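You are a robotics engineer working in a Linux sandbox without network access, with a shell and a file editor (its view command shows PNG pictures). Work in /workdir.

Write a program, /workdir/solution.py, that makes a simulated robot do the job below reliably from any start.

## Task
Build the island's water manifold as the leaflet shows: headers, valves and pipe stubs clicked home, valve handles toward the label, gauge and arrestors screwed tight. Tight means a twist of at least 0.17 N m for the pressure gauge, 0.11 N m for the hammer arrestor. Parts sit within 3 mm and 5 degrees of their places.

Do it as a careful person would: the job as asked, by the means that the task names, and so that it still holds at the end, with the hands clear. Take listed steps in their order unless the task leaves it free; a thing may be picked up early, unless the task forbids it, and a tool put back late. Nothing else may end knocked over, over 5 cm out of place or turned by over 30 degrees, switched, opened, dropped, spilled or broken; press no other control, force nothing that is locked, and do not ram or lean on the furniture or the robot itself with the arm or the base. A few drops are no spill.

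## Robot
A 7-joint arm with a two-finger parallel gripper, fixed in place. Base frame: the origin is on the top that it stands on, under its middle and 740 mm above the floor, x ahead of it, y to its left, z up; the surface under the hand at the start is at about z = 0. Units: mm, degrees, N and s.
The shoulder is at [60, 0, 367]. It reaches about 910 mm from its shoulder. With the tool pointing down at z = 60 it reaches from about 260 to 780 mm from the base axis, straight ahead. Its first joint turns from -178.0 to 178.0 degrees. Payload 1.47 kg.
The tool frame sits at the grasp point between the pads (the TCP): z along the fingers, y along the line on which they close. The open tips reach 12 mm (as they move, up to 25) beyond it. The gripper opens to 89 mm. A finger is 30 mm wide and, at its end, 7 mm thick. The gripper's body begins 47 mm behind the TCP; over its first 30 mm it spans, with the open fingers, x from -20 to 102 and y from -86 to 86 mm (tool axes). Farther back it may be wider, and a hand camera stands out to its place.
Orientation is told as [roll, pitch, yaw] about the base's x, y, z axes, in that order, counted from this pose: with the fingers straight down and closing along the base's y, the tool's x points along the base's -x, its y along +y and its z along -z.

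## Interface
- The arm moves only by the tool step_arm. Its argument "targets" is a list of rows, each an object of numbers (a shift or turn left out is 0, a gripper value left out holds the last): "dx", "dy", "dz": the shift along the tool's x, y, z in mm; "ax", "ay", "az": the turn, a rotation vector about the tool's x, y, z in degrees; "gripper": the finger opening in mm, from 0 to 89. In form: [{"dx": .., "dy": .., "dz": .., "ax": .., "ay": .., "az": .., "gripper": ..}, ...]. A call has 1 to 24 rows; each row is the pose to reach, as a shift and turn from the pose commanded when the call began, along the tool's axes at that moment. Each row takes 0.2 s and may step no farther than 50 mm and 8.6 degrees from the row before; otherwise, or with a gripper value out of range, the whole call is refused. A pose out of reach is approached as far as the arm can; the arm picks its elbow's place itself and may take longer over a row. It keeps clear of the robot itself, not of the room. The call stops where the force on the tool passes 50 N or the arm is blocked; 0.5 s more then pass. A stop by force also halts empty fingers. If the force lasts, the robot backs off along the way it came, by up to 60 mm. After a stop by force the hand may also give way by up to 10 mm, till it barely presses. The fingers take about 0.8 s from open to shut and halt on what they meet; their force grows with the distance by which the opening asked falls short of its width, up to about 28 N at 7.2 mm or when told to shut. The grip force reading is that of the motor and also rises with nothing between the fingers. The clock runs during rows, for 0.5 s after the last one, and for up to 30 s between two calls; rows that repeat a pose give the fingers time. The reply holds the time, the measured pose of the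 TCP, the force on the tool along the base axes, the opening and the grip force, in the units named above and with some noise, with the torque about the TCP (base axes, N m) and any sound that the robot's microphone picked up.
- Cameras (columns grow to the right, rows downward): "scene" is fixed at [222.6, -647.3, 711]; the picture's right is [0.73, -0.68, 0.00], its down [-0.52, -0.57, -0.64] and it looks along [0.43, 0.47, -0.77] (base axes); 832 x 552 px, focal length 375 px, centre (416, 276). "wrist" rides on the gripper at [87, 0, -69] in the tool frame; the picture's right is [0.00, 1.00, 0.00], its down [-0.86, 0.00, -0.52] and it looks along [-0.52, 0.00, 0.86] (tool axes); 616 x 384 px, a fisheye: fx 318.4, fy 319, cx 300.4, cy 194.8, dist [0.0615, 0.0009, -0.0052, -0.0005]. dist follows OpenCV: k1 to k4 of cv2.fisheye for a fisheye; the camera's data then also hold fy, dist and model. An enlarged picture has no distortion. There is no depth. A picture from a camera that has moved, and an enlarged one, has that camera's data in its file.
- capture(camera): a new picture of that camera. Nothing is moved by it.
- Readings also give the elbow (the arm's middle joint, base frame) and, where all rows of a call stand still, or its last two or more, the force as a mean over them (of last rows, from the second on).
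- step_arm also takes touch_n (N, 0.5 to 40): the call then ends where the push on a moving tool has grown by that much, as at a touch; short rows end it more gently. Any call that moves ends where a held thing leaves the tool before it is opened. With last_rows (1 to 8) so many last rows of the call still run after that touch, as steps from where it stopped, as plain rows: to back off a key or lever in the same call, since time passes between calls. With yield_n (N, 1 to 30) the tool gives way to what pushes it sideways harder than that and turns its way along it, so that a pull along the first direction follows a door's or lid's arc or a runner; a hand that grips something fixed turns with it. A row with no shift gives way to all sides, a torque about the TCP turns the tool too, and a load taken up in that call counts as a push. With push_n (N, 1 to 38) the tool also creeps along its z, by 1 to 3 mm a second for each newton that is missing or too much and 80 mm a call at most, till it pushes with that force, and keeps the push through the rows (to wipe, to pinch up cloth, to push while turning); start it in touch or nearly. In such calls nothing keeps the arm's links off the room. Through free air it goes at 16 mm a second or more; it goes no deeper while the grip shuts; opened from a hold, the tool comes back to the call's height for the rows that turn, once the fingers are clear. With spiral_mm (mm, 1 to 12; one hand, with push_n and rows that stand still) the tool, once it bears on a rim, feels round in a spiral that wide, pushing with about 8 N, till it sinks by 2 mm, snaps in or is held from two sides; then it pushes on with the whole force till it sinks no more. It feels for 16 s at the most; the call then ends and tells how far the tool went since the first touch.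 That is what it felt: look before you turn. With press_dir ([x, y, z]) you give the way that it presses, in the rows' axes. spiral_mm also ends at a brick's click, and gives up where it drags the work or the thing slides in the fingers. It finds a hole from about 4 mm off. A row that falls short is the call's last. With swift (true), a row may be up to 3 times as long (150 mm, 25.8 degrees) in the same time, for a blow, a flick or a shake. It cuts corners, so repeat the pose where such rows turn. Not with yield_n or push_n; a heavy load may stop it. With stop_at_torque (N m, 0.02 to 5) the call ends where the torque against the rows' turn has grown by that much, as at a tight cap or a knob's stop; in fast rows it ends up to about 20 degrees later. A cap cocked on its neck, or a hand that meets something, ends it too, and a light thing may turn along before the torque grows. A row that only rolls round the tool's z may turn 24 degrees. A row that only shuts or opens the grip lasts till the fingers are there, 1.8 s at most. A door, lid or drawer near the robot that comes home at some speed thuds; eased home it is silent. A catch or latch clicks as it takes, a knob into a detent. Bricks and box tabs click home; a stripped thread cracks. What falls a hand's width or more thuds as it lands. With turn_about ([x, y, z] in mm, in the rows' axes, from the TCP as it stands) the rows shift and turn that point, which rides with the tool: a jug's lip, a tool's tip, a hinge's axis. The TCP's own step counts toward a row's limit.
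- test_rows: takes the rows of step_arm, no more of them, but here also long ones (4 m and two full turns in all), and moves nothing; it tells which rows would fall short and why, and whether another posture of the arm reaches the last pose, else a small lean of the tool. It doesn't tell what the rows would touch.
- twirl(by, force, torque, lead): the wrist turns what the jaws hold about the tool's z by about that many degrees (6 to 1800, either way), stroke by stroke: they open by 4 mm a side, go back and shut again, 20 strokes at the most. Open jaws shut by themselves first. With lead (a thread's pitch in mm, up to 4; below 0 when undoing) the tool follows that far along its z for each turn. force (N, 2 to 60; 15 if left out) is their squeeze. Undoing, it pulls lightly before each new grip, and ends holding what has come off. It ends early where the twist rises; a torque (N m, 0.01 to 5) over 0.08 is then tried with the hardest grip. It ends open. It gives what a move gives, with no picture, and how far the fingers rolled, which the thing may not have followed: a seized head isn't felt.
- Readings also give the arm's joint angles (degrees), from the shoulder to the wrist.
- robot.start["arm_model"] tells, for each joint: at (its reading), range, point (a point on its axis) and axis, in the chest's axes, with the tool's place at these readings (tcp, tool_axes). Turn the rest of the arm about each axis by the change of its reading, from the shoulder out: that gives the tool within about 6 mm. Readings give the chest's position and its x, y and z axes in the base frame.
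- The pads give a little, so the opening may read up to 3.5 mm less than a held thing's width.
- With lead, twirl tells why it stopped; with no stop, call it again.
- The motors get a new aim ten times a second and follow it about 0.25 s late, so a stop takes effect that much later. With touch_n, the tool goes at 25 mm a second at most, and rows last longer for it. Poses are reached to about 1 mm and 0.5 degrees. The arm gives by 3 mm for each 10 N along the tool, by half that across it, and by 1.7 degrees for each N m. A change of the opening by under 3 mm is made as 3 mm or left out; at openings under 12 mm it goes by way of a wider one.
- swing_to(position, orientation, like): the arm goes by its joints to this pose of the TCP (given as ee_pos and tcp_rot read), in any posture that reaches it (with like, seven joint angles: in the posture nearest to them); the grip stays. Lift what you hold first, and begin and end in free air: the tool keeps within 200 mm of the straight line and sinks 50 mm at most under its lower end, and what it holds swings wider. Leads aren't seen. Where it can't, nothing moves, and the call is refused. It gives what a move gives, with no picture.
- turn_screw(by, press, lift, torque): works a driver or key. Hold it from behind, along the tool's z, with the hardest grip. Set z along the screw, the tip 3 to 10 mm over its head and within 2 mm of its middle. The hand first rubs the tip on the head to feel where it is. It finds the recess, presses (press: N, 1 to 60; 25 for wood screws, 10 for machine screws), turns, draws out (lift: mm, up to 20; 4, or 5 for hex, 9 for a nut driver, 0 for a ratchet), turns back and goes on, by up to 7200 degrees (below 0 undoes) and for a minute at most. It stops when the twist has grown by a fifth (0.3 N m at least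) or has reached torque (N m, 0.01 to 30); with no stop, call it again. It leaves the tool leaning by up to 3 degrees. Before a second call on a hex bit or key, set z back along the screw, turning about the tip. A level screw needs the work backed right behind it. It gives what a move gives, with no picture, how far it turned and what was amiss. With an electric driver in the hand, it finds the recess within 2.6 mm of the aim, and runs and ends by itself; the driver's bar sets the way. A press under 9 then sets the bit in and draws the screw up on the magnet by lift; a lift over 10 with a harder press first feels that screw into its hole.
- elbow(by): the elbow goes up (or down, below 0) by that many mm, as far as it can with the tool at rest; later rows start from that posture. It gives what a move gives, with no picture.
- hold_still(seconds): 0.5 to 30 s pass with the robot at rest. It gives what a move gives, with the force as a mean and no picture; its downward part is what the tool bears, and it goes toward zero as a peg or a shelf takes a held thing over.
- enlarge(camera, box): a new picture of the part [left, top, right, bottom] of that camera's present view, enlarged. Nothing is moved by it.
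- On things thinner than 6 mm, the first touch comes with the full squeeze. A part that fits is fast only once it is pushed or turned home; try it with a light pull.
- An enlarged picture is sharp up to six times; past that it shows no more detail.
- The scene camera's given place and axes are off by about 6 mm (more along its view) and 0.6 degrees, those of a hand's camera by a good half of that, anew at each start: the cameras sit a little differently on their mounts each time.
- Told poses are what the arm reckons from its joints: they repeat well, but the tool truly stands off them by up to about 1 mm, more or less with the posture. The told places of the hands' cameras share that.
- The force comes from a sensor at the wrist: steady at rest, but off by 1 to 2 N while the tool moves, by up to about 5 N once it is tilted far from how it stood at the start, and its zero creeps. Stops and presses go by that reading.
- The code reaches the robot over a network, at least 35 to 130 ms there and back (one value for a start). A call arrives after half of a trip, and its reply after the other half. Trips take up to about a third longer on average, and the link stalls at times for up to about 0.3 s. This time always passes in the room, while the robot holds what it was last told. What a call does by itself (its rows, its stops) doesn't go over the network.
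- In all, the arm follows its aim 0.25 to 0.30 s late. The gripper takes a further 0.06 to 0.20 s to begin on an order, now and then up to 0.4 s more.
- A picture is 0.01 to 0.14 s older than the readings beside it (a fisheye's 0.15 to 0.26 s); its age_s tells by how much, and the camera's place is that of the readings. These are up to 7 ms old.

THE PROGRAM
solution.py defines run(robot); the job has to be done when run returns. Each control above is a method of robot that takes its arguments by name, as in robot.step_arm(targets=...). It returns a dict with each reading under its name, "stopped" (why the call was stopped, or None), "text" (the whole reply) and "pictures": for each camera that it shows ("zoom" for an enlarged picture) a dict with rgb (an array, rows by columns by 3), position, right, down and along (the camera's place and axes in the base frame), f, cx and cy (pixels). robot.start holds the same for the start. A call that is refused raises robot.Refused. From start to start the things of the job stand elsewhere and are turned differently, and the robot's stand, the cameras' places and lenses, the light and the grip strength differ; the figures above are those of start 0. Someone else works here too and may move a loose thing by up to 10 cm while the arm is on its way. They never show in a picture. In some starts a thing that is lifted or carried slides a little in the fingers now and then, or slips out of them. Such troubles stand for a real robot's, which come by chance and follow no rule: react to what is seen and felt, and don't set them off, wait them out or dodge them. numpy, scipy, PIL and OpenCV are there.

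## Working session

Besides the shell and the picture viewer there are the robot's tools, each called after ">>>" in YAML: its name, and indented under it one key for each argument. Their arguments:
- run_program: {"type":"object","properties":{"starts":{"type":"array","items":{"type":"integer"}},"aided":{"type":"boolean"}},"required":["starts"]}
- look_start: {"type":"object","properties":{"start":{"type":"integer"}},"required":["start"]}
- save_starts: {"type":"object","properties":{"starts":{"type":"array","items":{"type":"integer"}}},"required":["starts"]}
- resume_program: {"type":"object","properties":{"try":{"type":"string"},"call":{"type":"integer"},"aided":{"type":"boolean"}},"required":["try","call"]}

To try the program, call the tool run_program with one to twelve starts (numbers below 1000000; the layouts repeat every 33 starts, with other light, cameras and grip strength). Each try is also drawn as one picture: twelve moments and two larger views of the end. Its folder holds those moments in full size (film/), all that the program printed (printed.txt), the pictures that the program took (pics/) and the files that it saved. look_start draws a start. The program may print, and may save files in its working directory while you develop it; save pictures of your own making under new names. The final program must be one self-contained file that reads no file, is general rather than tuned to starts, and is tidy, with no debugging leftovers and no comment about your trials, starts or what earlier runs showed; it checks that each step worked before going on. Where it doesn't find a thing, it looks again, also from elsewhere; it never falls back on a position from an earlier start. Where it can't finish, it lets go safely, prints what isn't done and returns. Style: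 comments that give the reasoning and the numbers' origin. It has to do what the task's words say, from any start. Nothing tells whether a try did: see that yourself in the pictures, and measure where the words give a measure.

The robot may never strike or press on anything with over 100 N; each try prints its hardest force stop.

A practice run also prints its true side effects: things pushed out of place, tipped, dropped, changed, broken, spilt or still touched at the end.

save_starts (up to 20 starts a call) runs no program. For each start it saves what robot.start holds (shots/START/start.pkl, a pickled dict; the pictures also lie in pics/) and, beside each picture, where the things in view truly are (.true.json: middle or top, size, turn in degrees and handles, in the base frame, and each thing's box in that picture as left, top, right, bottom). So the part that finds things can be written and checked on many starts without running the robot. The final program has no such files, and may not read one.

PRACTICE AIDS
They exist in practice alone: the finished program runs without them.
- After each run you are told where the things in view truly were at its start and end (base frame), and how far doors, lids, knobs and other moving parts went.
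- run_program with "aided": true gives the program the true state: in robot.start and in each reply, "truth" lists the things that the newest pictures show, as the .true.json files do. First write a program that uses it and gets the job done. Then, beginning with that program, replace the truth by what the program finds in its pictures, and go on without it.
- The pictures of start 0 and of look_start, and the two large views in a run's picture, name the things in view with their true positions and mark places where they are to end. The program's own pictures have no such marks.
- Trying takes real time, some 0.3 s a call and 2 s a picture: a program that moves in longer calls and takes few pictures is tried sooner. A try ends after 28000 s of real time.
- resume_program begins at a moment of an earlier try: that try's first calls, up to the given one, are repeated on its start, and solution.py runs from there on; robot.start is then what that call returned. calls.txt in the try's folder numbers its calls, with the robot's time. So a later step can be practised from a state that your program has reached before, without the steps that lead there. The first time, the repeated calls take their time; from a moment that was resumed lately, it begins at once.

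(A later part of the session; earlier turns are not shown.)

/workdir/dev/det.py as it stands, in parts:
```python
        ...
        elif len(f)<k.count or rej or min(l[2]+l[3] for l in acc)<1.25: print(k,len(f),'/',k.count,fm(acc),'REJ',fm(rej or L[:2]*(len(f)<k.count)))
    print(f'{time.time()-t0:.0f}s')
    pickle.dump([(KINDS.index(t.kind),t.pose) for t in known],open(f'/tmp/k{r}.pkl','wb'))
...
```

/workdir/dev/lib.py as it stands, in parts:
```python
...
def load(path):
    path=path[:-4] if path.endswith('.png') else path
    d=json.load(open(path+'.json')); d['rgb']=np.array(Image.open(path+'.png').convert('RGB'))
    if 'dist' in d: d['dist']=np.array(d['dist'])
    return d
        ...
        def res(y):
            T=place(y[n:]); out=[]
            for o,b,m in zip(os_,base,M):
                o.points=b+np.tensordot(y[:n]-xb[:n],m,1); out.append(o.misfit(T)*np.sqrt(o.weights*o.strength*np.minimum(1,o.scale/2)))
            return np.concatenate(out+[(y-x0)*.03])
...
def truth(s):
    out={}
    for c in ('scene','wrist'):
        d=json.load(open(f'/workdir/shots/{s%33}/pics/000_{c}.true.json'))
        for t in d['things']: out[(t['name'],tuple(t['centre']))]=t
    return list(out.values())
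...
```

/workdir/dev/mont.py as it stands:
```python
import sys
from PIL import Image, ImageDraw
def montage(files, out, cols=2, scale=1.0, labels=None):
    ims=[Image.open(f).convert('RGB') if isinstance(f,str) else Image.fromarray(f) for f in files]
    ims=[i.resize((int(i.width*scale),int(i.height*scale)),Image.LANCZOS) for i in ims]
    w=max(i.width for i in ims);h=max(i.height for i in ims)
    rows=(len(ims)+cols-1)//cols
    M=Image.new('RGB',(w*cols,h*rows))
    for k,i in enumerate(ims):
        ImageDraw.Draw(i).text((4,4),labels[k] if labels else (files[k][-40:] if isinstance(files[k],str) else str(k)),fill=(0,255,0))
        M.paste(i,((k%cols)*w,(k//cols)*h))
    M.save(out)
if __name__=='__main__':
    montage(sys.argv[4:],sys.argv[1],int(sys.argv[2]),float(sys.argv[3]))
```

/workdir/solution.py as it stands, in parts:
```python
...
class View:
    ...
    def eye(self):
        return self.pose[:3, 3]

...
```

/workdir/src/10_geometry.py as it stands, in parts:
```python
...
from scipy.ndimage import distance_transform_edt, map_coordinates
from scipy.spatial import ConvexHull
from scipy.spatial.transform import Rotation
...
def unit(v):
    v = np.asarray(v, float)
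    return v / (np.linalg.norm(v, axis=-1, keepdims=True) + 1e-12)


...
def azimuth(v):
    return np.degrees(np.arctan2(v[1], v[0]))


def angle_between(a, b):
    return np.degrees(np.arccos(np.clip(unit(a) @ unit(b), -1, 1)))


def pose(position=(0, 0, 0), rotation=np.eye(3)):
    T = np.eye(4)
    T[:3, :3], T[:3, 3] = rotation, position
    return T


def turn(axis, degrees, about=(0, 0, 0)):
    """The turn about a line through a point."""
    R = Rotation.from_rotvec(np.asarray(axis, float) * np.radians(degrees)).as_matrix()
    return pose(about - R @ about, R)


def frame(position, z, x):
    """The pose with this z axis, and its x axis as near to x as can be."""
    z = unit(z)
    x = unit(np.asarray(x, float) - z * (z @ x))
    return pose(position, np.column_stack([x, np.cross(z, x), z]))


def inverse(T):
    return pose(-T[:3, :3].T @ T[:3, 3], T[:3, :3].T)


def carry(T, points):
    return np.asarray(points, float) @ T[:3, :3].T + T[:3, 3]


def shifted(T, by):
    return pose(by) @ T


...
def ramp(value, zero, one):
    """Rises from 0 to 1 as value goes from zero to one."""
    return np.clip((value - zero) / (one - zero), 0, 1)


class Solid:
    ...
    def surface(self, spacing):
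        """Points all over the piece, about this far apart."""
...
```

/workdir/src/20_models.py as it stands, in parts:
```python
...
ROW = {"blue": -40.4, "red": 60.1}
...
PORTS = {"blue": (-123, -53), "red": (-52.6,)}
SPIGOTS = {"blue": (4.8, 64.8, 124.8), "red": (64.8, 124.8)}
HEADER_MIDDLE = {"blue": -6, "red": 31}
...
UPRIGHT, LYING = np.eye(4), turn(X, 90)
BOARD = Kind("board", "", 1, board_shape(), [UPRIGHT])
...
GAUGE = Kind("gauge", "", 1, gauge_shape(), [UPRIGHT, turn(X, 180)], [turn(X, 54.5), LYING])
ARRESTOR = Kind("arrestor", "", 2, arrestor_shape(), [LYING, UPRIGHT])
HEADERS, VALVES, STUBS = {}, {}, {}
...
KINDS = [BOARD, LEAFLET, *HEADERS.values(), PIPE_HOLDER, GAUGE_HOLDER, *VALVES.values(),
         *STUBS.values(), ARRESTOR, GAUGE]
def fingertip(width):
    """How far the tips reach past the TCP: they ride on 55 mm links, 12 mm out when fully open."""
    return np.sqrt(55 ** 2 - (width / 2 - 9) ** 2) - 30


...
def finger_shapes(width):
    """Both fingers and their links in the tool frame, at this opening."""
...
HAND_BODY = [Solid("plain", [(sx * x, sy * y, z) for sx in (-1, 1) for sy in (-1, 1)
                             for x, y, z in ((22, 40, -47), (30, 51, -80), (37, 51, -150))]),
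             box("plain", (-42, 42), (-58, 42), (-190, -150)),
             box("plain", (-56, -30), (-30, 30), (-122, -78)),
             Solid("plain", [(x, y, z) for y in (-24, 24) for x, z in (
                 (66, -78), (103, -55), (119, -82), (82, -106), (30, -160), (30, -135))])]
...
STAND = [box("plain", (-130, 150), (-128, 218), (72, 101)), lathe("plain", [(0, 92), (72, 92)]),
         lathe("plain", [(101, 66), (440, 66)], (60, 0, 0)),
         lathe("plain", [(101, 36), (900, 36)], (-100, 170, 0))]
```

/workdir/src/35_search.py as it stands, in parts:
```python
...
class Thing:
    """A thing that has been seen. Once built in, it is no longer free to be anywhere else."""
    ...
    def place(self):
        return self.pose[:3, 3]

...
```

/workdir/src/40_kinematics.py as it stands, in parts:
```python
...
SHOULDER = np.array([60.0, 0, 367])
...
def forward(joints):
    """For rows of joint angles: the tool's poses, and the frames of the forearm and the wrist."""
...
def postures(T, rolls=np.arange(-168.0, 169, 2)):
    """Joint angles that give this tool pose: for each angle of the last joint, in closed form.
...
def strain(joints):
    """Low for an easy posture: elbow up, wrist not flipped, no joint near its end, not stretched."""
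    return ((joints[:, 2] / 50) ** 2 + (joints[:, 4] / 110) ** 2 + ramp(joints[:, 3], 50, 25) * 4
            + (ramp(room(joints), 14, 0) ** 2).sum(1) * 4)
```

```bash
cd /workdir; ls /tmp/k1*.pkl; cat > /tmp/t.py <<'E'
from lib import *
for r in (100,103,109,116):
    K=pickle.load(open(f'/tmp/k{r}.pkl','rb')); TR=truth(r)
    for i,T in K:
        k=KINDS[i]
        if k.name in('stub',): continue
        c=[t for t in TR if k.name.split()[-1] in t['name']]
        if not c: print(k,T[:3,3],azimuth(T[:3,0])); continue
        t=min(c,key=lambda t:np.linalg.norm(np.array(t['centre'])-T[:3,3]))
        d=carry(inverse(T),t['centre'])
        if np.linalg.norm(d)<200: print(r,k,d.round(0),'x',round(azimuth(T[:3,0])),'z',round(azimuth(T[:3,2])),'xz',T[2,:3].round(1),'| yaw',t['yaw'],t['tilt'])
E
dev/py /tmp/t.py; python3 -c "
import json;d=json.load(open('/workdir/shots/3/pics/000_scene.true.json'));print(d.keys());print(d['things'][0])"
```

```text
/tmp/k100.pkl
/tmp/k101.pkl
/tmp/k102.pkl
/tmp/k103.pkl
/tmp/k106.pkl
/tmp/k108.pkl
/tmp/k109.pkl
/tmp/k111.pkl
/tmp/k116.pkl
/tmp/k119.pkl
/tmp/k120.pkl
/tmp/k121.pkl
board [255.  -60.2  17.9] -90.05439113878884
100 leaflet [ -3.  92. 134.] x -90 z 26 xz [ 0. -0.  1.] | yaw -90.0 0
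100 blue header [-0. -2. 10.] x 5 z 89 xz [-0. -0.  1.] | yaw 5.0 0
100 red header [-1. -1. 10.] x -5 z 149 xz [ 0. -0.  1.] | yaw -5.0 0
pipe holder [ 319.1 -477.1    0.6] 179.99936894678382
gauge holder [305.4 381.8   1.3] 174.86463243756404
100 blue valve [ 7. -0.  3.] x 165 z 75 xz [ 0.  1. -0.] | yaw -15.0 90
100 blue valve [10. -1. -1.] x 53 z -37 xz [0. 1. 0.] | yaw -126.0 90
100 blue valve [ 6. -1. -0.] x -161 z 109 xz [0. 1. 0.] | yaw 20.0 90
100 red valve [ 9. -1. -0.] x -150 z 120 xz [0.1 1.  0. ] | yaw 31.0 90
100 red valve [ 7. -1. -2.] x 4 z -86 xz [0. 1. 0.] | yaw -175.0 90
100 arrestor [-1.  1.  2.] x -12 z -102 xz [0. 1. 0.] | yaw 77.0 90
100 arrestor [ 1.  1. -2.] x 161 z 71 xz [ 0.  1. -0.] | yaw -109.0 90
100 gauge [-1.  2. -1.] x 6 z -83 xz [ 0.  0. -1.] | yaw -64.0 180
board [ 254.6 -162.2   18. ] -89.97217895611936
103 leaflet [ -4.  94. 133.] x -90 z 35 xz [ 0. -0.  1.] | yaw -90.0 0
103 blue header [-2. -0. 10.] x -1 z -1 xz [-0.  0.  1.] | yaw -1.0 0
103 red header [-2. -1. 10.] x 4 z 14 xz [-0. -0.  1.] | yaw 5.0 0
103 gauge holder [-2. -2. 11.] x 0 z 6 xz [-0. -0.  1.] | yaw -90.0 0
103 blue valve [ 8.  1. -3.] x 30 z -60 xz [ 0.  1. -0.] | yaw -149.0 90
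103 blue valve [11. -0. -1.] x 98 z 8 xz [0.1 1.  0. ] | yaw -82.0 90
103 blue valve [-28.  -7. 119.] x -31 z -121 xz [-0.2  1.   0. ] | yaw 101.0 90
103 red valve [11. -0. -0.] x 105 z 15 xz [0. 1. 0.] | yaw -75.0 90
103 red valve [4. 1. 1.] x -78 z -168 xz [ 0.  1. -0.] | yaw 101.0 90
103 arrestor [-2.  1. -1.] x 117 z 27 xz [0. 1. 0.] | yaw -61.0 90
103 arrestor [ 3.  2. -1.] x 170 z 80 xz [-0.  1. -0.] | yaw -98.0 90
103 gauge [-0. -3.  1.] x 4 z -22 xz [-0.1  0.   1. ] | yaw 63.0 0
board [256.  -62.1  18. ] -89.6644019735701
leaflet [480.2 -71.9   0.5] -89.7016858309978
109 blue header [-1.  1. 10.] x -4 z 81 xz [-0. -0.  1.] | yaw -4.0 0
109 red header [-2.  0.  8.] x 103 z 13 xz [-0.  1.  0.] | yaw 102.0 90
109 pipe holder [-3.  3. 14.] x -2 z -91 xz [-0.  0.  1.] | yaw -93.0 0
109 blue valve [ 2. -0. -2.] x -35 z -125 xz [0.1 1.  0. ] | yaw 145.0 90
109 blue valve [11. -0. -1.] x 92 z 2 xz [ 0.1  1.  -0. ] | yaw -88.0 90
109 blue valve [ 6. -1.  2.] x -109 z 161 xz [0.1 1.  0. ] | yaw 71.0 90
109 red valve [ 2. -0. -1.] x -21 z -111 xz [-0.1  1.   0. ] | yaw 160.0 90
109 red valve [ 6. -0. -3.] x 18 z -72 xz [ 0.  1. -0.] | yaw -162.0 90
109 arrestor [ 1.  0. -0.] x 161 z 71 xz [-0.  1. -0.] | yaw -109.0 90
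109 arrestor [ 1. -0. -1.] x 144 z 54 xz [-0.  1. -0.] | yaw 143.0 90
109 gauge [ 1. -2. -1.] x 0 z -40 xz [-0.1  0.   1. ] | yaw -106.0 0
board [ 255.2 -161.5   17.9] -89.96264570704638
leaflet [ 478.3 -199.6    0.6] -86.38330530461954
116 blue header [-1. -0. 10.] x 4 z -36 xz [-0.  0.  1.] | yaw 4.0 0
116 red header [0. 0. 5.] x -168 z 102 xz [0. 1. 0.] | yaw -168.0 90
116 pipe holder [-3.  4. 14.] x -13 z -104 xz [0. 0. 1.] | yaw -104.0 0
116 blue valve [ 4.  1. -0.] x -73 z -163 xz [ 0.  1. -0.] | yaw 107.0 90
116 blue valve [3. 0. 2.] x -119 z 151 xz [0. 1. 0.] | yaw 61.0 90
116 blue valve [10.  0.  5.] x -160 z 110 xz [0. 1. 0.] | yaw 20.0 90
116 red valve [10.  0.  0.] x 87 z -3 xz [-0.  1. -0.] | yaw -93.0 90
116 red valve [11. -0. -4.] x 99 z 9 xz [ 0.1  1.  -0. ] | yaw -81.0 90
116 arrestor [-2. -4. -0.] x 9 z 77 xz [-0. -0.  1.] | yaw -106.0 0
116 arrestor [ 2.  1. -1.] x -141 z 129 xz [ 0.  1. -0.] | yaw -52.0 90
116 gauge [-2. -4. -0.] x 1 z -95 xz [0.  0.1 1. ] | yaw -116.0 0
dict_keys(['time_s', 'things'])
{'name': 'cold header', 'centre': [292.0, 40.0, 31.0], 'size': [308.0, 40.0, 62.0], 'yaw': -5.0, 'tilt': 0, 'foot_top_z': [0.0, 62.0], 'box': [227, 332, 346, 429]}
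```

```bash
cd /workdir; ls runs/024_start0 runs/024_start0/pics | head -30; ls /tmp/*.py | head -60; for r in 021 022 023 024; do echo "== $r"; cut -c1-330 runs/${r}_start0/log.txt | tail -6; done
```

```text
runs/024_start0:
calls.txt
film
film.png
log.txt
pics
printed.txt
solution.py

runs/024_start0/pics:
126_zoom.json
126_zoom.png
133_zoom.json
133_zoom.png
139_zoom.json
139_zoom.png
141_zoom.json
141_zoom.png
144_zoom.json
144_zoom.png
146_zoom.json
146_zoom.png
148_zoom.json
148_zoom.png
150_zoom.json
150_zoom.png
152_zoom.json
152_zoom.png
/tmp/e1.py
/tmp/e2.py
/tmp/h.py
/tmp/h2.py
/tmp/m.py
/tmp/t.py
== 021
[ -58.3  -12.    53.1  163.6 -157.6  -25.4  153.5] [214.5  12.3 120.1]
   T pressure gauge [216.0, 12.0, 112.0] -59.0 0 [86.0, 137.0]
   T gauge holder [310.0, 315.0, 12.0] -90.0 0 [0.0, 24.0]
touch {'stopped': "stopped in row 6: the arm was blocked (arm near the robot's ", 't': 116.3, 'ee_pos': [213.7, 12.0, 124.3], 'tcp_rot': [0.2, 0.0, -179.7], 'force': [-0.1, 0.1, -0.8], 'torque': [-0.01, -0.01, 0.0], 'width': 50.0, 'stops so far': 1}
push {'stopped': "stopped in row 3: the arm was blocked (arm near the robot's ", 't': 117.3, 'ee_pos': [213.6, 12.5, 122.3], 'tcp_rot': [0.2, 0.0, -179.7], 'force': [0.0, 0.1, -0.6], 'mean force': [-0.07, -0.01, -0.76], 'torque': [-0.02, 0.0, 0.0], 'width': 50.0, 'stops so far': 2}
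   T pressure gauge [215.0, 12.0, 100.0] -59.0 0 [74.0, 125.0]
== 022
[ -12.8   -6.1   15.9  162.2 -176.2  -23.9  129.6]
elbow {'t': 115.0, 'ee_pos': [213.9, 12.7, 135.0], 'tcp_rot': [0.0, -0.2, -130.1], 'force': [-0.1, 0.1, -0.5], 'torque': [-0.01, -0.03, 0.0], 'width': 50.0, 'out of reach, approached as far as the arm can': 'row 1'}
[ -12.8   -6.1   15.9  162.1 -176.2  -24.   129.6]
touch {'t': 117.4, 'ee_pos': [214.0, 12.1, 114.4], 'tcp_rot': [0.0, 0.0, -130.1], 'force': [0.1, 0.2, -0.6], 'torque': [-0.06, -0.01, 0.0], 'width': 50.0, 'out of reach, approached as far as the arm can': 'row 9 (row 9: joint 5 at its end (1 is at the shoulder); short by 6.0 mm and 0.0 degrees)'}
[ -43.8   -1.5   46.8  162.4 -176.6  -18.7  129.9]
   T pressure gauge [215.0, 13.0, 92.0] -10.0 0 [66.0, 117.0]
== 023
chest position: [-0.2, 0.0, 366.9]
chest axes: [[1.0, 0.0, 0.0], [0.0, 1.0, 0.0], [0.0, 0.0, 1.0]]
fingers rolled: 410.0
strokes: 7
[ -60.3   -6.1   58.   163.  -164.8  -20.5  124.8]
   T pressure gauge [215.0, 13.0, 87.0] -142.0 0 [61.0, 112.0]
== 024
[0.1, 0.3, -122.4] [-0.09, 0.01, 0.24] None
   T pressure gauge [215.0, 13.0, 86.0] -1.0 0 [60.0, 111.0]
[0.1, 0.2, -124.3] [-0.07, 0.04, 0.25] None
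   T pressure gauge [215.0, 13.0, 86.0] -3.0 0 [60.0, 111.0]
[0.1, 0.2, -126.2] [-0.06, 0.02, 0.29] None
   T pressure gauge [215.0, 13.0, 86.0] -5.0 0 [60.0, 111.0]
```

```bash
cd /workdir; for r in 007_start100 022_start0 023_start0 024_start0 025_start0; do echo "== $r"; if [ $r = 007_start100 ]; then sed -n '/^def run/,$p' runs/$r/solution.py; else sed -n '/^def run/,$p' runs/$r/solution.py; fi | cut -c1-260; done; cut -c1-200 runs/023_start0/log.txt | head -30; cut -c1-200 runs/025_start0/log.txt | head -20
```

```text
== 007_start100
def run(robot):
    a=Arm(robot); out=[]
    a.go([a.p[0],a.p[1],400])
    azs=[-95,-57,-19,19,57,95]
    if a.p[1]>0: azs=azs[::-1]
    for k,azi in enumerate(azs):
        p,R=a.view(np.array([60,0,0])+az(azi)*440,azi,90,520)
        a.swing(p,R); robot.hold_still(seconds=0.5)
        r=robot.capture(camera='wrist'); out.append(('survey',r['pictures']['wrist'],r['truth']))
    T={(t['name'],tuple(t['centre'])):t for o in out for t in o[2]}
    seen=set()
    for (n,c),t in sorted(T.items(),key=lambda k:np.arctan2(k[0][1][1],k[0][1][0])):
        if n in seen or n in('manifold leaflet','pipe holder','blue pipe stub','gauge holder'): continue
        seen.add(n); c=np.array(c); azi=np.degrees(np.arctan2(c[1],c[0]-60)); r=np.hypot(c[0]-60,c[1])
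        p,R=a.view(c,azi,90+np.clip((r-480)/8,-15,30),410)
        if best_q(p,R) is None: continue
        a.swing(p,R); robot.hold_still(seconds=0.5)
        r=a.zoom(140 if 'header' in n else 70,(300,194)); out.append((n,r['pictures']['zoom'],r['truth']))
    pickle.dump((out,list(T.values())),open('survey.pkl','wb'))
== 022_start0
def run(robot):
    try: run2(robot)
    except Exception: log(traceback.format_exc()[-600:])
def run2(robot):
    a=Rig(robot); np.set_printoptions(precision=1); log(a.q,a.T[:3,3])
    def test(Ts):
        rows=[]
        for T in Ts:
            D=inverse(a.T)@T; rows.append(dict(zip(('dx','dy','dz','ax','ay','az'),np.r_[D[:3,3],rotation_vector(D)].tolist())))
        return robot.test_rows(targets=rows)['text']
    G=round_grasp(0,0,0,0,50)
    S=BOARD@pose([PORTS['blue'][0],ROW['blue'],CLIP_FLOOR+TUBE_HEIGHT+PORT_TOP+25.5])@turn(Z,270)
    P=(S@G)[:3,3]
    a.go(frame(P+[0,0,50],-Z,heading(50)),hold=2); a.show('over'); log(a.q)
    a.do('elbow',by=100); a.show('elbow'); log(a.q)
    for h in (0,30,60,90,110):
        log(h,test([frame(P+[0,0,50],-Z,heading(h))]+[frame(P+[0,0,z],-Z,heading(h)) for z in range(15,-25,-2)])[:330])
    a.go(frame(P+[0,0,15],-Z,heading(50)),hold=2); a.show('over'); log(a.q)
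    a.do('elbow',by=100); a.show('elbow'); log(a.q)
    a.by([0,0,-30],step=3,touch_n=4); a.show('touch'); log(a.q); a.scene(S[:3,3],25); a.truth('pressure')
== 023_start0
def run(robot):
    try: run2(robot)
    except Exception: log(traceback.format_exc()[-600:])
def run2(robot):
    a=Rig(robot); np.set_printoptions(precision=1); log(a.q,a.T[:3,3])
    S=BOARD@pose([PORTS['blue'][0],ROW['blue'],CLIP_FLOOR+TUBE_HEIGHT+PORT_TOP+25.5])@turn(Z,270)
    P=(S@round_grasp(0,0,0,0,50))[:3,3]
    a.grip(60); a.scene(S[:3,3],25); a.truth('pressure')
    a.go(frame(P+[0,0,15],-Z,heading(50)),hold=2); log(a.q); a.zoom(S[:3,3],50); a.truth('pressure')
    a.go(frame(P+[0,0,6],-Z,heading(50)),hold=2); log(a.q)
    a.grip(0); a.show('grip'); a.scene(S[:3,3],25); a.truth('pressure')
    a.push(6); a.show('push'); log(a.q); a.scene(S[:3,3],25); a.truth('pressure')
    for i in range(2):
        r=a.do('twirl',by=1800,force=15,torque=.25,lead=1.4); a.show('twirl'); log(r['text'][-400:]); log(a.q); a.scene(S[:3,3],25); a.truth('pressure')
    a.by([0,0,100]); a.do('hold_still',seconds=.5)
== 024_start0
def run(robot):
    try: run2(robot)
    except Exception: log(traceback.format_exc()[-600:])
def run2(robot):
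    a=Rig(robot); np.set_printoptions(precision=1); log(a.q,a.T[:3,3])
    S=BOARD@pose([PORTS['blue'][0],ROW['blue'],CLIP_FLOOR+TUBE_HEIGHT+PORT_TOP+25.5])@turn(Z,270)
    P=(S@round_grasp(0,0,0,0,50))[:3,3]; P[2]=126
    for i in range(12):
        a.go(frame(P,-Z,heading(95)),grip=58,hold=1)
        a.grip(0); r=a.do('hold_still',seconds=.5); log('t',r['t'],r['torque'],r['mean force'],a.q)
        rows=[{'az':15*(k+1),'dz':1.4*15*(k+1)/360} for k in range(6)]
        r=a.do('step_arm',targets=rows,stop_at_torque=.15); a.show('stroke'); a.scene(S[:3,3],25); a.truth('pressure')
        if r['stopped']: break
        a.grip(58)
    for k in range(6):
        r=a.do('step_arm',targets=[{'az':2}]+[{'az':2}]*2); log(r['tcp_rot'],r['torque'],r.get('heard')); a.scene(S[:3,3],25); a.truth('pressure')
        if abs(r['torque'][2])>.3: break
    a.grip(58)
    a.by([0,0,100]); a.do('hold_still',seconds=.5)
== 025_start0
def run(robot):
    try: run2(robot)
    except Exception: log(traceback.format_exc()[-600:])
def run2(robot):
    a=Rig(robot); np.set_printoptions(precision=1); log(a.q,a.T[:3,3])
    S=BOARD@pose([PORTS['blue'][0],ROW['blue'],CLIP_FLOOR+TUBE_HEIGHT+PORT_TOP+25.5])@turn(Z,270)
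    for k in range(11):
        r=a.do('step_arm',targets=[{'az':5}]+[{'az':5}]*2); log(r['tcp_rot'],r['torque'],r.get('heard'),r['stopped']); a.scene(S[:3,3],25); a.truth('pressure')
    a.grip(58)
    a.by([0,0,100]); a.do('hold_still',seconds=.5)
[ -43.8   -1.5   46.8  162.4 -176.6  -18.7  129.9] [213.7  12.  114.6]
   T pressure gauge [215.0, 13.0, 90.0] -10.0 0 [64.0, 115.0]
[ -42.3   -8.7   40.7  162.8 -166.2  -24.4  115.6]
   T pressure gauge [215.0, 13.0, 90.0] -10.0 0 [64.0, 115.0]
[ -44.1   -5.7   43.8  162.5 -169.4  -22.   119.8]
grip {'t': 123.0, 'ee_pos': [214.5, 12.3, 126.7], 'tcp_rot': [-0.1, -0.1, -130.1], 'force': [-1.4, 0.4, 4.6], 'mean force': [-0.89, 0.42, 2.72], 'torque': [-0.07, -0.01, -0.01], 'width': 50.0}
   T pressure gauge [215.0, 13.0, 90.0] -9.0 0 [64.0, 115.0]
push {'t': 124.7, 'ee_pos': [214.5, 12.3, 126.7], 'tcp_rot': [-0.1, -0.1, -130.1], 'force': [-1.6, -0.1, 5.2], 'mean force': [-1.67, -0.04, 5.82], 'torque': [-0.05, -0.02, -0.02], 'width': 50.0}
[ -44.1   -5.7   43.9  162.5 -169.5  -22.1  120. ]
   T pressure gauge [215.0, 13.0, 90.0] -9.0 0 [64.0, 115.0]
twirl {'t': 188.4, 'ee_pos': [214.2, 12.7, 122.6], 'tcp_rot': [0.1, 0.3, -150.6], 'force': [-0.3, 0.3, 0.3], 'mean force': [-0.19, 0.4, 0.18], 'torque': [-0.04, -0.05, 0.0], 'width': 74.0, 'fingers ro
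: 188.4
ee_pos: [214.2, 12.7, 122.6]
tcp_rot: [0.1, 0.3, -150.6]
force: [-0.3, 0.3, 0.3]
mean force: [-0.19, 0.4, 0.18]
torque: [-0.04, -0.05, 0.0]
width: 74.0
gripper_force: 0.1
joint angles: [-53.0, -6.1, 51.2, 163.1, -166.2, -21.0, 135.8]
elbow: [93.0, 24.0, 662.0]
chest position: [-0.2, 0.0, 366.9]
chest axes: [[1.0, 0.0, 0.0], [0.0, 1.0, 0.0], [0.0, 0.0, 1.0]]
fingers rolled: 440.0
strokes: 7
[ -53.    -6.1   51.2  163.1 -166.2  -21.   135.8]
   T pressure gauge [215.0, 13.0, 88.0] -90.0 0 [63.0, 114.0]
twirl {'t': 254.1, 'ee_pos': [215.5, 12.9, 120.6], 'tcp_rot': [0.1, 0.3, -141.5], 'force': [0.3, 0.5, 0.5], 'mean force': [-1.64, 2.33, -0.23], 'torque': [-0.06, 0.04, -0.01], 'width': 74.0, 'fingers 
254.1
ee_pos: [215.5, 12.9, 120.6]
[ -46.1   -6.2   44.7  163.  -167.7  -21.7  113.1] [213.8  11.5 125.9]
[0.1, 0.2, -131.2] [-0.11, -0.03, 0.36] None None
   T pressure gauge [215.0, 13.0, 86.0] -10.0 0 [60.0, 111.0]
[0.1, 0.2, -135.8] [-0.05, 0.05, 0.55] None None
   T pressure gauge [215.0, 13.0, 86.0] -10.0 0 [60.0, 111.0]
[-0.1, 0.2, -141.2] [-0.04, 0.02, 0.29] None None
   T pressure gauge [215.0, 13.0, 86.0] -10.0 0 [60.0, 111.0]
[-0.2, 0.0, -145.4] [-0.07, 0.02, 0.74] None None
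   T pressure gauge [215.0, 13.0, 86.0] -10.0 0 [60.0, 111.0]
[-0.5, 0.3, -150.1] [-0.1, 0.03, 0.88] None None
   T pressure gauge [215.0, 13.0, 86.0] -10.0 0 [60.0, 111.0]
[-0.4, 0.2, -155.4] [-0.03, 0.07, 0.74] None None
   T pressure gauge [215.0, 13.0, 86.0] -10.0 0 [60.0, 111.0]
[-0.4, 0.0, -160.7] [-0.03, 0.07, 0.58] None None
   T pressure gauge [215.0, 13.0, 86.0] -10.0 0 [60.0, 111.0]
[-0.3, 0.0, -165.9] [-0.1, 0.03, 0.58] None None
   T pressure gauge [215.0, 13.0, 86.0] -10.0 0 [60.0, 111.0]
[-0.4, -0.2, -171.4] [-0.17, 0.0, 0.3] None None
   T pressure gauge [215.0, 13.0, 86.0] -10.0 0 [60.0, 111.0]
[-0.2, -0.1, -175.5] [0.05, 0.11, 0.74] None None
```

```bash
cd /workdir
sed -i 's/^from scipy.spatial import ConvexHull$/from scipy.spatial import ConvexHull, cKDTree/' src/10_geometry.py
cat > src/45_grasps.py <<'E'

# ---------------------------------------------------------------------------------------------
# Grasps
# ---------------------------------------------------------------------------------------------

class Grasp:
    """The tool's pose in a thing's frame, the width that it closes on, and how poor a hold it is."""

    def __init__(self, T, width, cost):
        self.pose, self.width, self.cost = T, width, cost


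# Holds on round parts: the tool's slant from the part's axis, the height of the fingertips'
# middle on that axis, and a cost. A lying part has to be stood up, so its best holds slant by
# 50 to 60 degrees: the hand then clears both the bench and the header. On a valve the fingers
# stay on the cuff, over the handle.
HOLDS = {
    "valve": (26.3, [(0, 12, 0), (25, 15, 0.3), (40, 18, 0.8), (50, 19.5, 0.3), (60, 21, 0), (70, 22.5, 0.3),
                     (90, 23.5, 0.5)]),
    "stub": (16, [(0, 27, 0), (20, 25, 0.2), (35, 22, 0.4), (50, 18, 0.6), (60, 12, 0.8), (90, 0, 1)]),
    "arrestor": (25, [(0, 29, 0), (25, 26, 0.2), (40, 12, 0.5), (50, 5, 0), (50, 22, 0.4), (60, 8, 0.1),
                      (60, 24, 0.5), (60, -10, 0.5), (70, 10, 0.5), (90, 5, 0.5), (90, 28, 1), (90, -12, 1),
                      (115, 8, 1), (130, 8, 1), (180, -14, 1)]),
    "gauge": (50.8, [(0, 13, 0), (20, 11, 0.1), (35, 10, 0.2), (50, 10, 0.4), (65, 11, 0.7), (90, 12, 1),
                     (120, 12, 0.5), (130, 11, 0.5), (150, 10, 0.5), (180, 8, 0.5)]),
}
END_OVER_END = turn(X, 180)  # leaves a valve or a stub as it was


def slanted(slant, height, depth, width, flip):
    """A hold on a cylinder about z, from its +x side; the tips' middle is depth past the axis."""
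    tip = turn(Y, slant) @ frame((0, 0, 0), -Z, flip * X)
    return pose((-depth, 0, height)) @ tip @ pose(-Z * fingertip(width))


def round_grasps(kind, T):
    """Holds from all sides of a round part at this pose, one of them from straight above."""
    width, holds = HOLDS[kind.name]
    lying = abs(T[2, 2]) < 0.9
    found = []
    for slant, height, cost in holds:
        # The lower corner of a tip, 15 mm from its middle, stays 2.5 mm over the bench.
        corner = 15 * abs(np.cos(np.radians(slant)))
        depth = 0 if slant % 180 == 0 else min(4, width / 2 - 2.5 - corner) if lying else 3
        for side in (0, -12, 12, -24, 24) if lying else range(0, 360, 20):
            for flip in (1, -1) if slant % 180 else (1,):
                G = turn(Z, azimuth(T[2, :3]) * lying + side) @ slanted(slant, height, depth, width, flip)
                found.append(Grasp(G, width, cost + lying * abs(side) / 20))
    if kind.name in ("valve", "stub"):
        found += [Grasp(END_OVER_END @ G.pose, G.width, G.cost)
                  for G in round_grasps_of_other_end(found, T, lying)]
    return found
E
python3 - <<'E'
import re
p='/workdir/src/45_grasps.py'
s=open(p).read()
s=s[:s.index('def round_grasps')]
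s+='''def round_grasps(kind, T):
    """Holds from all sides of a round part; of one that lies, only those from above."""
    width, holds = HOLDS[kind.name]
    lying = abs(T[2, 2]) < 0.9
    found = []
    for end in (UPRIGHT, END_OVER_END) if kind.name in ("valve", "stub") else (UPRIGHT,):
        top = azimuth((T @ end)[2, :3]) if lying else 0
        for (slant, height, cost), flip in itertools.product(holds, (1, -1)):
            # The lower corner of a tip, 15 mm from its middle, stays 2.5 mm over the bench.
            corner = 15 * abs(np.cos(np.radians(slant)))
            depth = 0 if slant % 180 == 0 else min(4, width / 2 - 2.5 - corner) if lying else 3
            hold = slanted(slant, height, depth, width, flip)
            for side in (0, -12, 12, -24, 24) if lying else range(0, 360 if slant % 180 else 180, 20):
                found.append(Grasp(end @ turn(Z, top + side) @ hold, width, cost + lying * abs(side) / 20))
    if kind.name == "valve" and lying:
        # One that lies along a wall can still be taken by its two ends.
        above = turn(Z, azimuth(T[2, :3]))
        found += [Grasp(above @ frame((fingertip(60) - 8, aside, 0), -X, flip * Y), 60, 1.5 + abs(aside) / 20)
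                  for aside in (0, -8, 8) for flip in (1, -1)]
    return found


@functools.cache
def header_grasps(kind):
    """Holds on the tube. Its weight and its two clips both have their middle near x = 5."""
    found = []
    for x, roll, pitch, flip in itertools.product(
            (5, -6, -18, 18, 30, 41, 55, -35), (0, -20, 20, -38, 38, -52, 52, -70, 70, -90, 90),
            (0, -20, 20, -35, 35), (1, -1)):
        hold = turn(X, roll) @ turn(Y, -90) @ slanted(90 + pitch, -x, 6 if roll % 90 == 0 else 3, 28.4, flip)
        found.append(Grasp(hold, 28.4, abs(x - 5) / 30 + abs(pitch) / 40 + abs(roll) / 50))
    return found


def grasps(kind, T):
    """The grasps of a thing at this pose that come from above, the firmest first."""
    found = header_grasps(kind) if kind.name == "header" else round_grasps(kind, T)
    return sorted((G for G in found if (T @ G.pose)[2, 2] < -0.3), key=lambda G: G.cost)
'''
open(p,'w').write(s)
E
cat > src/50_planning.py <<'E'

# ---------------------------------------------------------------------------------------------
# Planning
# ---------------------------------------------------------------------------------------------

LIFT = 70  # straight moves to and from a thing are this long
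SIDE_LIMIT = 700  # the bench ends 600 mm each side of the board; a wall and a next bench follow
CAMERA = frame((87, 0, -69), (-0.517, 0, 0.856), Y)  # in the tool frame
STAND_POINTS = np.vstack([solid.surface(9) for solid in STAND])
# The arm as balls: (frame of forward(), centre, radius).
ARM_BALLS = [(1, (0, 0, 0), 72), (1, (-70, 0, 70), 60), (1, (-77, 0, 150), 55), (1, (-77, 0, 230), 55),
             (2, (0, 0, 0), 62), (2, (-76, 0, 0), 58), (2, (-76, 0, 45), 46)]


@functools.cache
def hand_points(width, coarse=False):
    """Points on the fingers, and on the rest of the hand, in the tool frame."""
    shapes = finger_shapes(width)
    return (np.vstack([solid.surface(9 if coarse else 3) for solid in shapes[:4]]),
            np.vstack([solid.surface(18 if coarse else 9) for solid in shapes[4:] + HAND_BODY]))


class Stance:
    """A pose of the tool at a thing, with the opening, the way out and the posture at its end."""

    def __init__(self, tool, opening, way, joints, cost):
        self.tool, self.opening, self.way, self.joints, self.cost = tool, opening, way, joints, cost

    @property
    def above(self):
        return shifted(self.tool, self.way * LIFT)


def nearest_posture(T, joints):
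    """The posture for this pose that the arm comes to from these joint angles, or None."""
    options = postures(T)
    apart = np.linalg.norm(options - joints, axis=1)
    return options[apart.argmin()] if len(options) and apart.min() < 60 else None


class Space:
    """What the robot has to keep clear of: the things, its own stand, the bench and the sides."""

    def __init__(self, things, floor=0):
        self.things, self.floor = things, floor
        self.board = next((thing.pose for thing in things if thing.kind is BOARD), None)
        self.tree = cKDTree(np.vstack([STAND_POINTS] + [thing.points for thing in things]))
        self.known = {}

    def gaps(self, points, limit):
        """Each point's distance from all but the bench, up to the limit."""
        gaps = np.minimum(self.tree.query(points, distance_upper_bound=limit)[0], limit)
        if self.board is not None:
            gaps = np.minimum(gaps, SIDE_LIMIT - np.abs((points - self.board[:3, 3]) @ self.board[:3, 0]))
        return gaps

    def arm_gaps(self, joints, held):
        """For rows of joint angles: the arm's distance from all else, and from these points of the hand."""
        frames = forward(joints)
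        centres = np.stack([frames[k, :, :3, :3] @ centre + frames[k, :, :3, 3] for k, centre, _ in ARM_BALLS], 1)
        radii = np.array([radius for _, _, radius in ARM_BALLS])
        gaps = (np.minimum(self.gaps(centres, 130), centres[..., 2] - self.floor) - radii).min(1)
        upper_arm = SHOULDER + np.linspace(0, 1, 5)[:, None] * (frames[1, :, None, :3, 3] - SHOULDER)
        links = np.concatenate([upper_arm, centres[:, 1:4]], 1) - frames[0, :, None, :3, 3]
        own = cKDTree(held).query(links @ frames[0, :, :3, :3])[0].min(1) - 58
        return np.minimum(gaps, own)

    def hand_cost(self, T, width, way):
        """0 where the hand has ample room all the way out from this pose, inf where it has none."""
        fingers, body = (carry(T, points) for points in hand_points(width))
        if fingers[:, 2].min() < 1.2 or body[:, 2].min() < 6:
            return np.inf
        finger_gap, body_gap = 4.5, 16
        for out in (0, 12, 30, 50, LIFT):
            finger_gap = min(finger_gap, self.gaps(fingers + out * way, finger_gap).min())
            body_gap = min(body_gap, self.gaps(body + out * way, body_gap).min())
            if finger_gap < 1.5 or body_gap < 5:
                return np.inf
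        return 2 * ramp(finger_gap, 4.5, 1.5) ** 2 + 2 * ramp(body_gap, 16, 5) ** 2

    def posture(self, T, way, width):
        """The cost of the easiest posture at T, and that posture at the end of the way out."""
        options = postures(T)
        if len(options):
            gaps = self.arm_gaps(options, hand_points(width, True)[1])
            costs = np.where(gaps > 5, strain(options) + 2 * ramp(gaps, 30, 5) ** 2, np.inf)
            above = nearest_posture(shifted(T, way * LIFT), options[costs.argmin()])
            if above is not None:
                return costs.min(), above
        return np.inf, None

    def stance(self, T, width):
        """How the hand can close on, or let go of, something this wide at T; None if it can't."""
        key = (width, T.round(1).tobytes())
        if key not in self.known:
            self.known[key] = None
            way = unit(Z - T[:3, 1] * T[2, 1])  # as near to straight up as the fingers allow
            tight, wide = round(width + 6), round(width + 11)
            # Wide fingers forgive more, but only the tight ones show that nothing else lies between.
            if self.hand_cost(T, tight, way) < np.inf:
                cost, opening = min((self.hand_cost(T, wide, way), wide), (self.hand_cost(T, tight, way), tight))
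                effort, joints = self.posture(T, way, opening)
                if effort < np.inf:
                    self.known[key] = Stance(T, opening, way, joints, cost + effort)
        return self.known[key]

    def put(self, grasp, goals, joints=None):
        """The best (cost, goal, stance) for a thing in this grasp, of (cost, pose) goals; or None."""
        best = None
        for cost, goal in sorted(goals, key=lambda entry: entry[0]):
            if best and cost >= best[0] - 0.3:
                break
            T = goal @ grasp.pose
            stance = self.stance(T, grasp.width) if T[2, 2] < -0.25 else None
            if stance:
                # Turning the wrist over needs a high, wide swing, which is best done empty-handed.
                swing = 0 if joints is None else np.abs(stance.joints - joints)[2:6].max() / 120
                if not best or cost + stance.cost + swing < best[0]:
                    best = (cost + stance.cost + swing, goal, stance)
        return best

    def transfer(self, kind, T, goals, first=False):
        """The best (cost, grasp, stance, goal) that takes a thing from T to a goal in one go, or None."""
        best = None
        for grasp in grasps(kind, T):
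            if best and (first or grasp.cost > best[0] - 0.5):
                break
            if not any((goal @ grasp.pose)[2, 2] < -0.25 for _, goal in goals):
                continue
            pick = self.stance(T @ grasp.pose, grasp.width)
            if pick and (not best or grasp.cost + pick.cost < best[0] - 0.3):
                put = self.put(grasp, goals, pick.joints)
                if put and (not best or grasp.cost + pick.cost + put[0] < best[0]):
                    best = (grasp.cost + pick.cost + put[0], grasp, pick, put[1])
        return best
E
cat > dev/plan0.py <<'E'
from lib import *
import time
def header_goal(B,c): return B@pose([HEADER_MIDDLE[c],ROW[c],24])
def steps(B):
    out=[(HEADERS[c],header_goal(B,c)) for c in ('blue','red')]
    out+=[(GAUGE,B@pose([PORTS['blue'][0],ROW['blue'],24+22+25.5])),(ARRESTOR,B@pose([PORTS['blue'][1],ROW['blue'],24+22+49])),(ARRESTOR,B@pose([PORTS['red'][0],ROW['red'],24+22+49]))]
    out+=[(VALVES[c],B@pose([x,ROW[c],75])@turn(Z,-90)) for c in ROW for x in SPIGOTS[c]]
    out+=[(STUBS[c],B@pose([x,ROW[c],125])) for c in ROW for x in SPIGOTS[c]]
    return out
def goals(kind,G):
    if kind.name=='header': return [(0,G)]
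    ends=(UPRIGHT,END_OVER_END) if kind.name in('valve','stub') else (UPRIGHT,)
    return [((2.5 if kind.name=='valve' and s else 0),G@turn(Z,s)@e) for s in range(0,360,20) for e in ends]
for r in sys.argv[1:]:
    things=[Thing(KINDS[i],T) for i,T in pickle.load(open(f'/tmp/k{r}.pkl','rb'))]
    for t in things:
        if t.kind is not BOARD:
            R=max(t.kind.rests,key=lambda R:R[2,:3]@t.pose[2,:3]); a=np.argmin(abs(R[2,:3])); t.pose=pose([*t.place[:2],0])@turn(Z,azimuth(t.pose[:3,a])-azimuth(R[:3,a]))@R
    B=things[0].pose; out=[]; t0=time.time()
    for kind,G in steps(B):
        S=Space(things); res=[]
        for t in things:
            if t.kind is kind and not t.built:
                b=S.transfer(kind,t.pose,goals(kind,G)); res.append((b[0] if b else 99,t,b))
                if b: break
        if not res: out.append(f'{kind}:none'); continue
        c,t,b=min(res,key=lambda e:e[0])
        if b:
            put=S.put(b[1],goals(kind,G),b[2].joints); sl=np.degrees(np.arccos(abs(b[1].pose[2,2])))
            out.append(f"{kind.name[0]}{c:.1f}/{sl:.0f}"+('F' if abs(put[2].joints[4])>120 else '')+('s' if kind.name=='valve' and angle_between(b[3][:3,0],G[:3,0])>1 else ''))
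        else:
            n=sum(bool(S.stance(t.pose@g.pose,g.width)) for g in grasps(kind,t.pose)); out.append(f'[{kind} {t.place[:2].round()} picks {n}]')
        t.pose,t.built=G,True
    print(r,B[:2,3].round(),' '.join(out),f'{time.time()-t0:.0f}s',flush=True)
E
export OMP_NUM_THREADS=1 OPENBLAS_NUM_THREADS=1; (timeout 550 dev/py dev/plan0.py 100 101 102 103 106 108 > /tmp/a.txt 2>&1 &) ; timeout 550 dev/py dev/plan0.py 109 111 116 119 121; cat /tmp/a.txt
```

```text
109 [256. -62.] h2.6/20 [red header [538. 292.] picks 29] g0.8/35 a0.5/50 a2.4/60 v1.4/70 v3.6/25s v3.0/60s v3.2/60s v0.5/60 s1.1/35 s0.7/20 s0.6/20 s0.6/20 s0.3/0 13s
111 [ 255. -263.] h1.0/0 h0.2/0 gauge:none a1.8/60 a0.3/50 v0.7/60 v0.7/60 v1.5/50 v0.8/70 v4.3/70s s0.8/20 s0.6/20 s1.0/35 s0.6/20 s0.6/20 10s
116 [ 255. -161.] h1.8/20 [red header [217. 342.] picks 25] g0.7/35 a0.2/50 a1.3/60 v1.1/60 v1.0/60 v1.0/60 v3.5/25s v1.9/50 s0.6/20 s0.7/20 s0.4/0 s0.5/0 s0.6/0 13s
119 [ 257. -214.] h0.5/0 [red header [471. 120.] picks 31] g0.5/20 a1.1/60 [arrestor [313. 185.] picks 0] v0.8/60 v0.9/60 v3.4/70s v4.5/50s v1.9/50 s0.7/20 s0.7/20 s0.7/20 s0.6/20 s0.6/20 14s
121 [ 255. -261.] h0.3/0 [red header [567. 142.] picks 31] g0.4/20 a0.6/60 a0.4/50 v3.3/60s v0.5/60 [blue valve [ 217. -796.] picks 0] v0.5/60 v1.5/60 s0.6/20 s0.7/20 s0.6/20 s0.7/20 s0.6/0 9s
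100 [255. -60.] h2.7/20 h0.2/0 [gauge [316. 508.] picks 52] a2.6/60 a1.3/60 v3.8/70s v3.7/60s v3.1/60s v5.1/70s v5.4/70s s1.1/35 s0.6/20 s0.7/20 s0.6/20 s0.3/0 14s
101 [257.  41.] h2.5/20 h0.4/0 g0.6/20 a0.5/50 [arrestor [473. 517.] picks 20] v2.2/70 v0.9/70 v1.4/70 v0.7/60 v1.3/60 s0.9/35 s1.0/35 s0.9/35 s0.5/20 s0.6/20 14s
102 [ 256. -212.] h0.7/0 h0.1/0 g0.6/20 a0.4/50 [arrestor [154. 272.] picks 4] v0.6/60 v1.3/70 [blue valve [ 408. -732.] picks 0] v1.5/70 [red valve [ 502. -540.] picks 10] s0.7/20 s0.7/20 s0.6/20 s0.7/20 s0.5/0 7s
103 [ 255. -162.] h1.2/20 h0.6/0 g0.7/35 a0.4/50 a0.3/50 v0.9/70 v0.8/70 [blue valve [ 612. -478.] picks 1] v3.9/70s v0.7/60 s0.7/20 s0.7/20 s0.6/0 s0.5/0 s0.5/0 8s
106 [295.  67.] h1.2/20 [red header [ 86. 348.] picks 31] g0.6/20 a1.0/60 a0.9/50 v1.2/25 v0.7/60 v0.6/60 v4.2/60s [red valve [285. -99.] picks 1] s0.7/20 s0.6/20 s0.6/0 s0.6/0 s0.6/0 10s
```

```bash
cd /workdir; cat >> dev/lib.py <<'E'
COL={'blue':(60,110,255),'red':(230,40,40),'copper':(200,110,60),'brass':(220,190,60),'wood':(190,160,110),'white':(240,240,240),'black':(20,20,20),'plain':(150,150,150)}
def topdown(things,extra=(),x=(-150,850),y=(-900,800),sc=0.45,title=''):
    im=np.full((int((x[1]-x[0])*sc),int((y[1]-y[0])*sc),3),100,np.uint8)
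    S=[(s.colour,carry(T,s.corners)) for solids,T in [t.body for t in things]+[(STAND[:3],np.eye(4))]+list(extra) for s in solids]
    for c,P in sorted(S,key=lambda e:e[1][:,2].max()):
        h=cv2.convexHull(np.int32(np.c_[(y[1]-P[:,1]),(x[1]-P[:,0])]*sc*16)); cv2.fillConvexPoly(im,h,COL[c],cv2.LINE_AA,4)
    cv2.putText(im,title,(5,15),0,.5,(255,255,0)); return im
def rested(t):
    if t.kind is not BOARD:
        R=max(t.kind.rests,key=lambda R:R[2,:3]@t.pose[2,:3]); a=np.argmin(abs(R[2,:3])); t.pose=pose([*t.place[:2],0])@turn(Z,azimuth(t.pose[:3,a])-azimuth(R[:3,a]))@R
    return t
def layout(r): return [rested(Thing(KINDS[i],T)) for i,T in pickle.load(open(f'/tmp/k{r}.pkl','rb'))]
E
cat > /tmp/t.py <<'E'
from lib import *
ims=[topdown(layout(r),title=str(r),sc=.42,x=(-100,800)) for r in (100,101,102,103,106,108,119,121)]
Image.fromarray(np.vstack([np.hstack(ims[i:i+2]) for i in range(0,8,2)])).save('/tmp/a.png')
E
dev/py /tmp/t.py; tail -1 /tmp/a.txt
```

```text
108 [ 256. -161.] h1.5/0 h6.8/52 g0.7/35 a0.3/50 [arrestor [219. 381.] picks 8] v1.5/70 v1.1/70 [blue valve [ 572. -429.] picks 2] v3.7/60s v2.1/50 s0.7/20 s0.7/20 s0.6/0 s0.7/0 s0.5/0 11s
```

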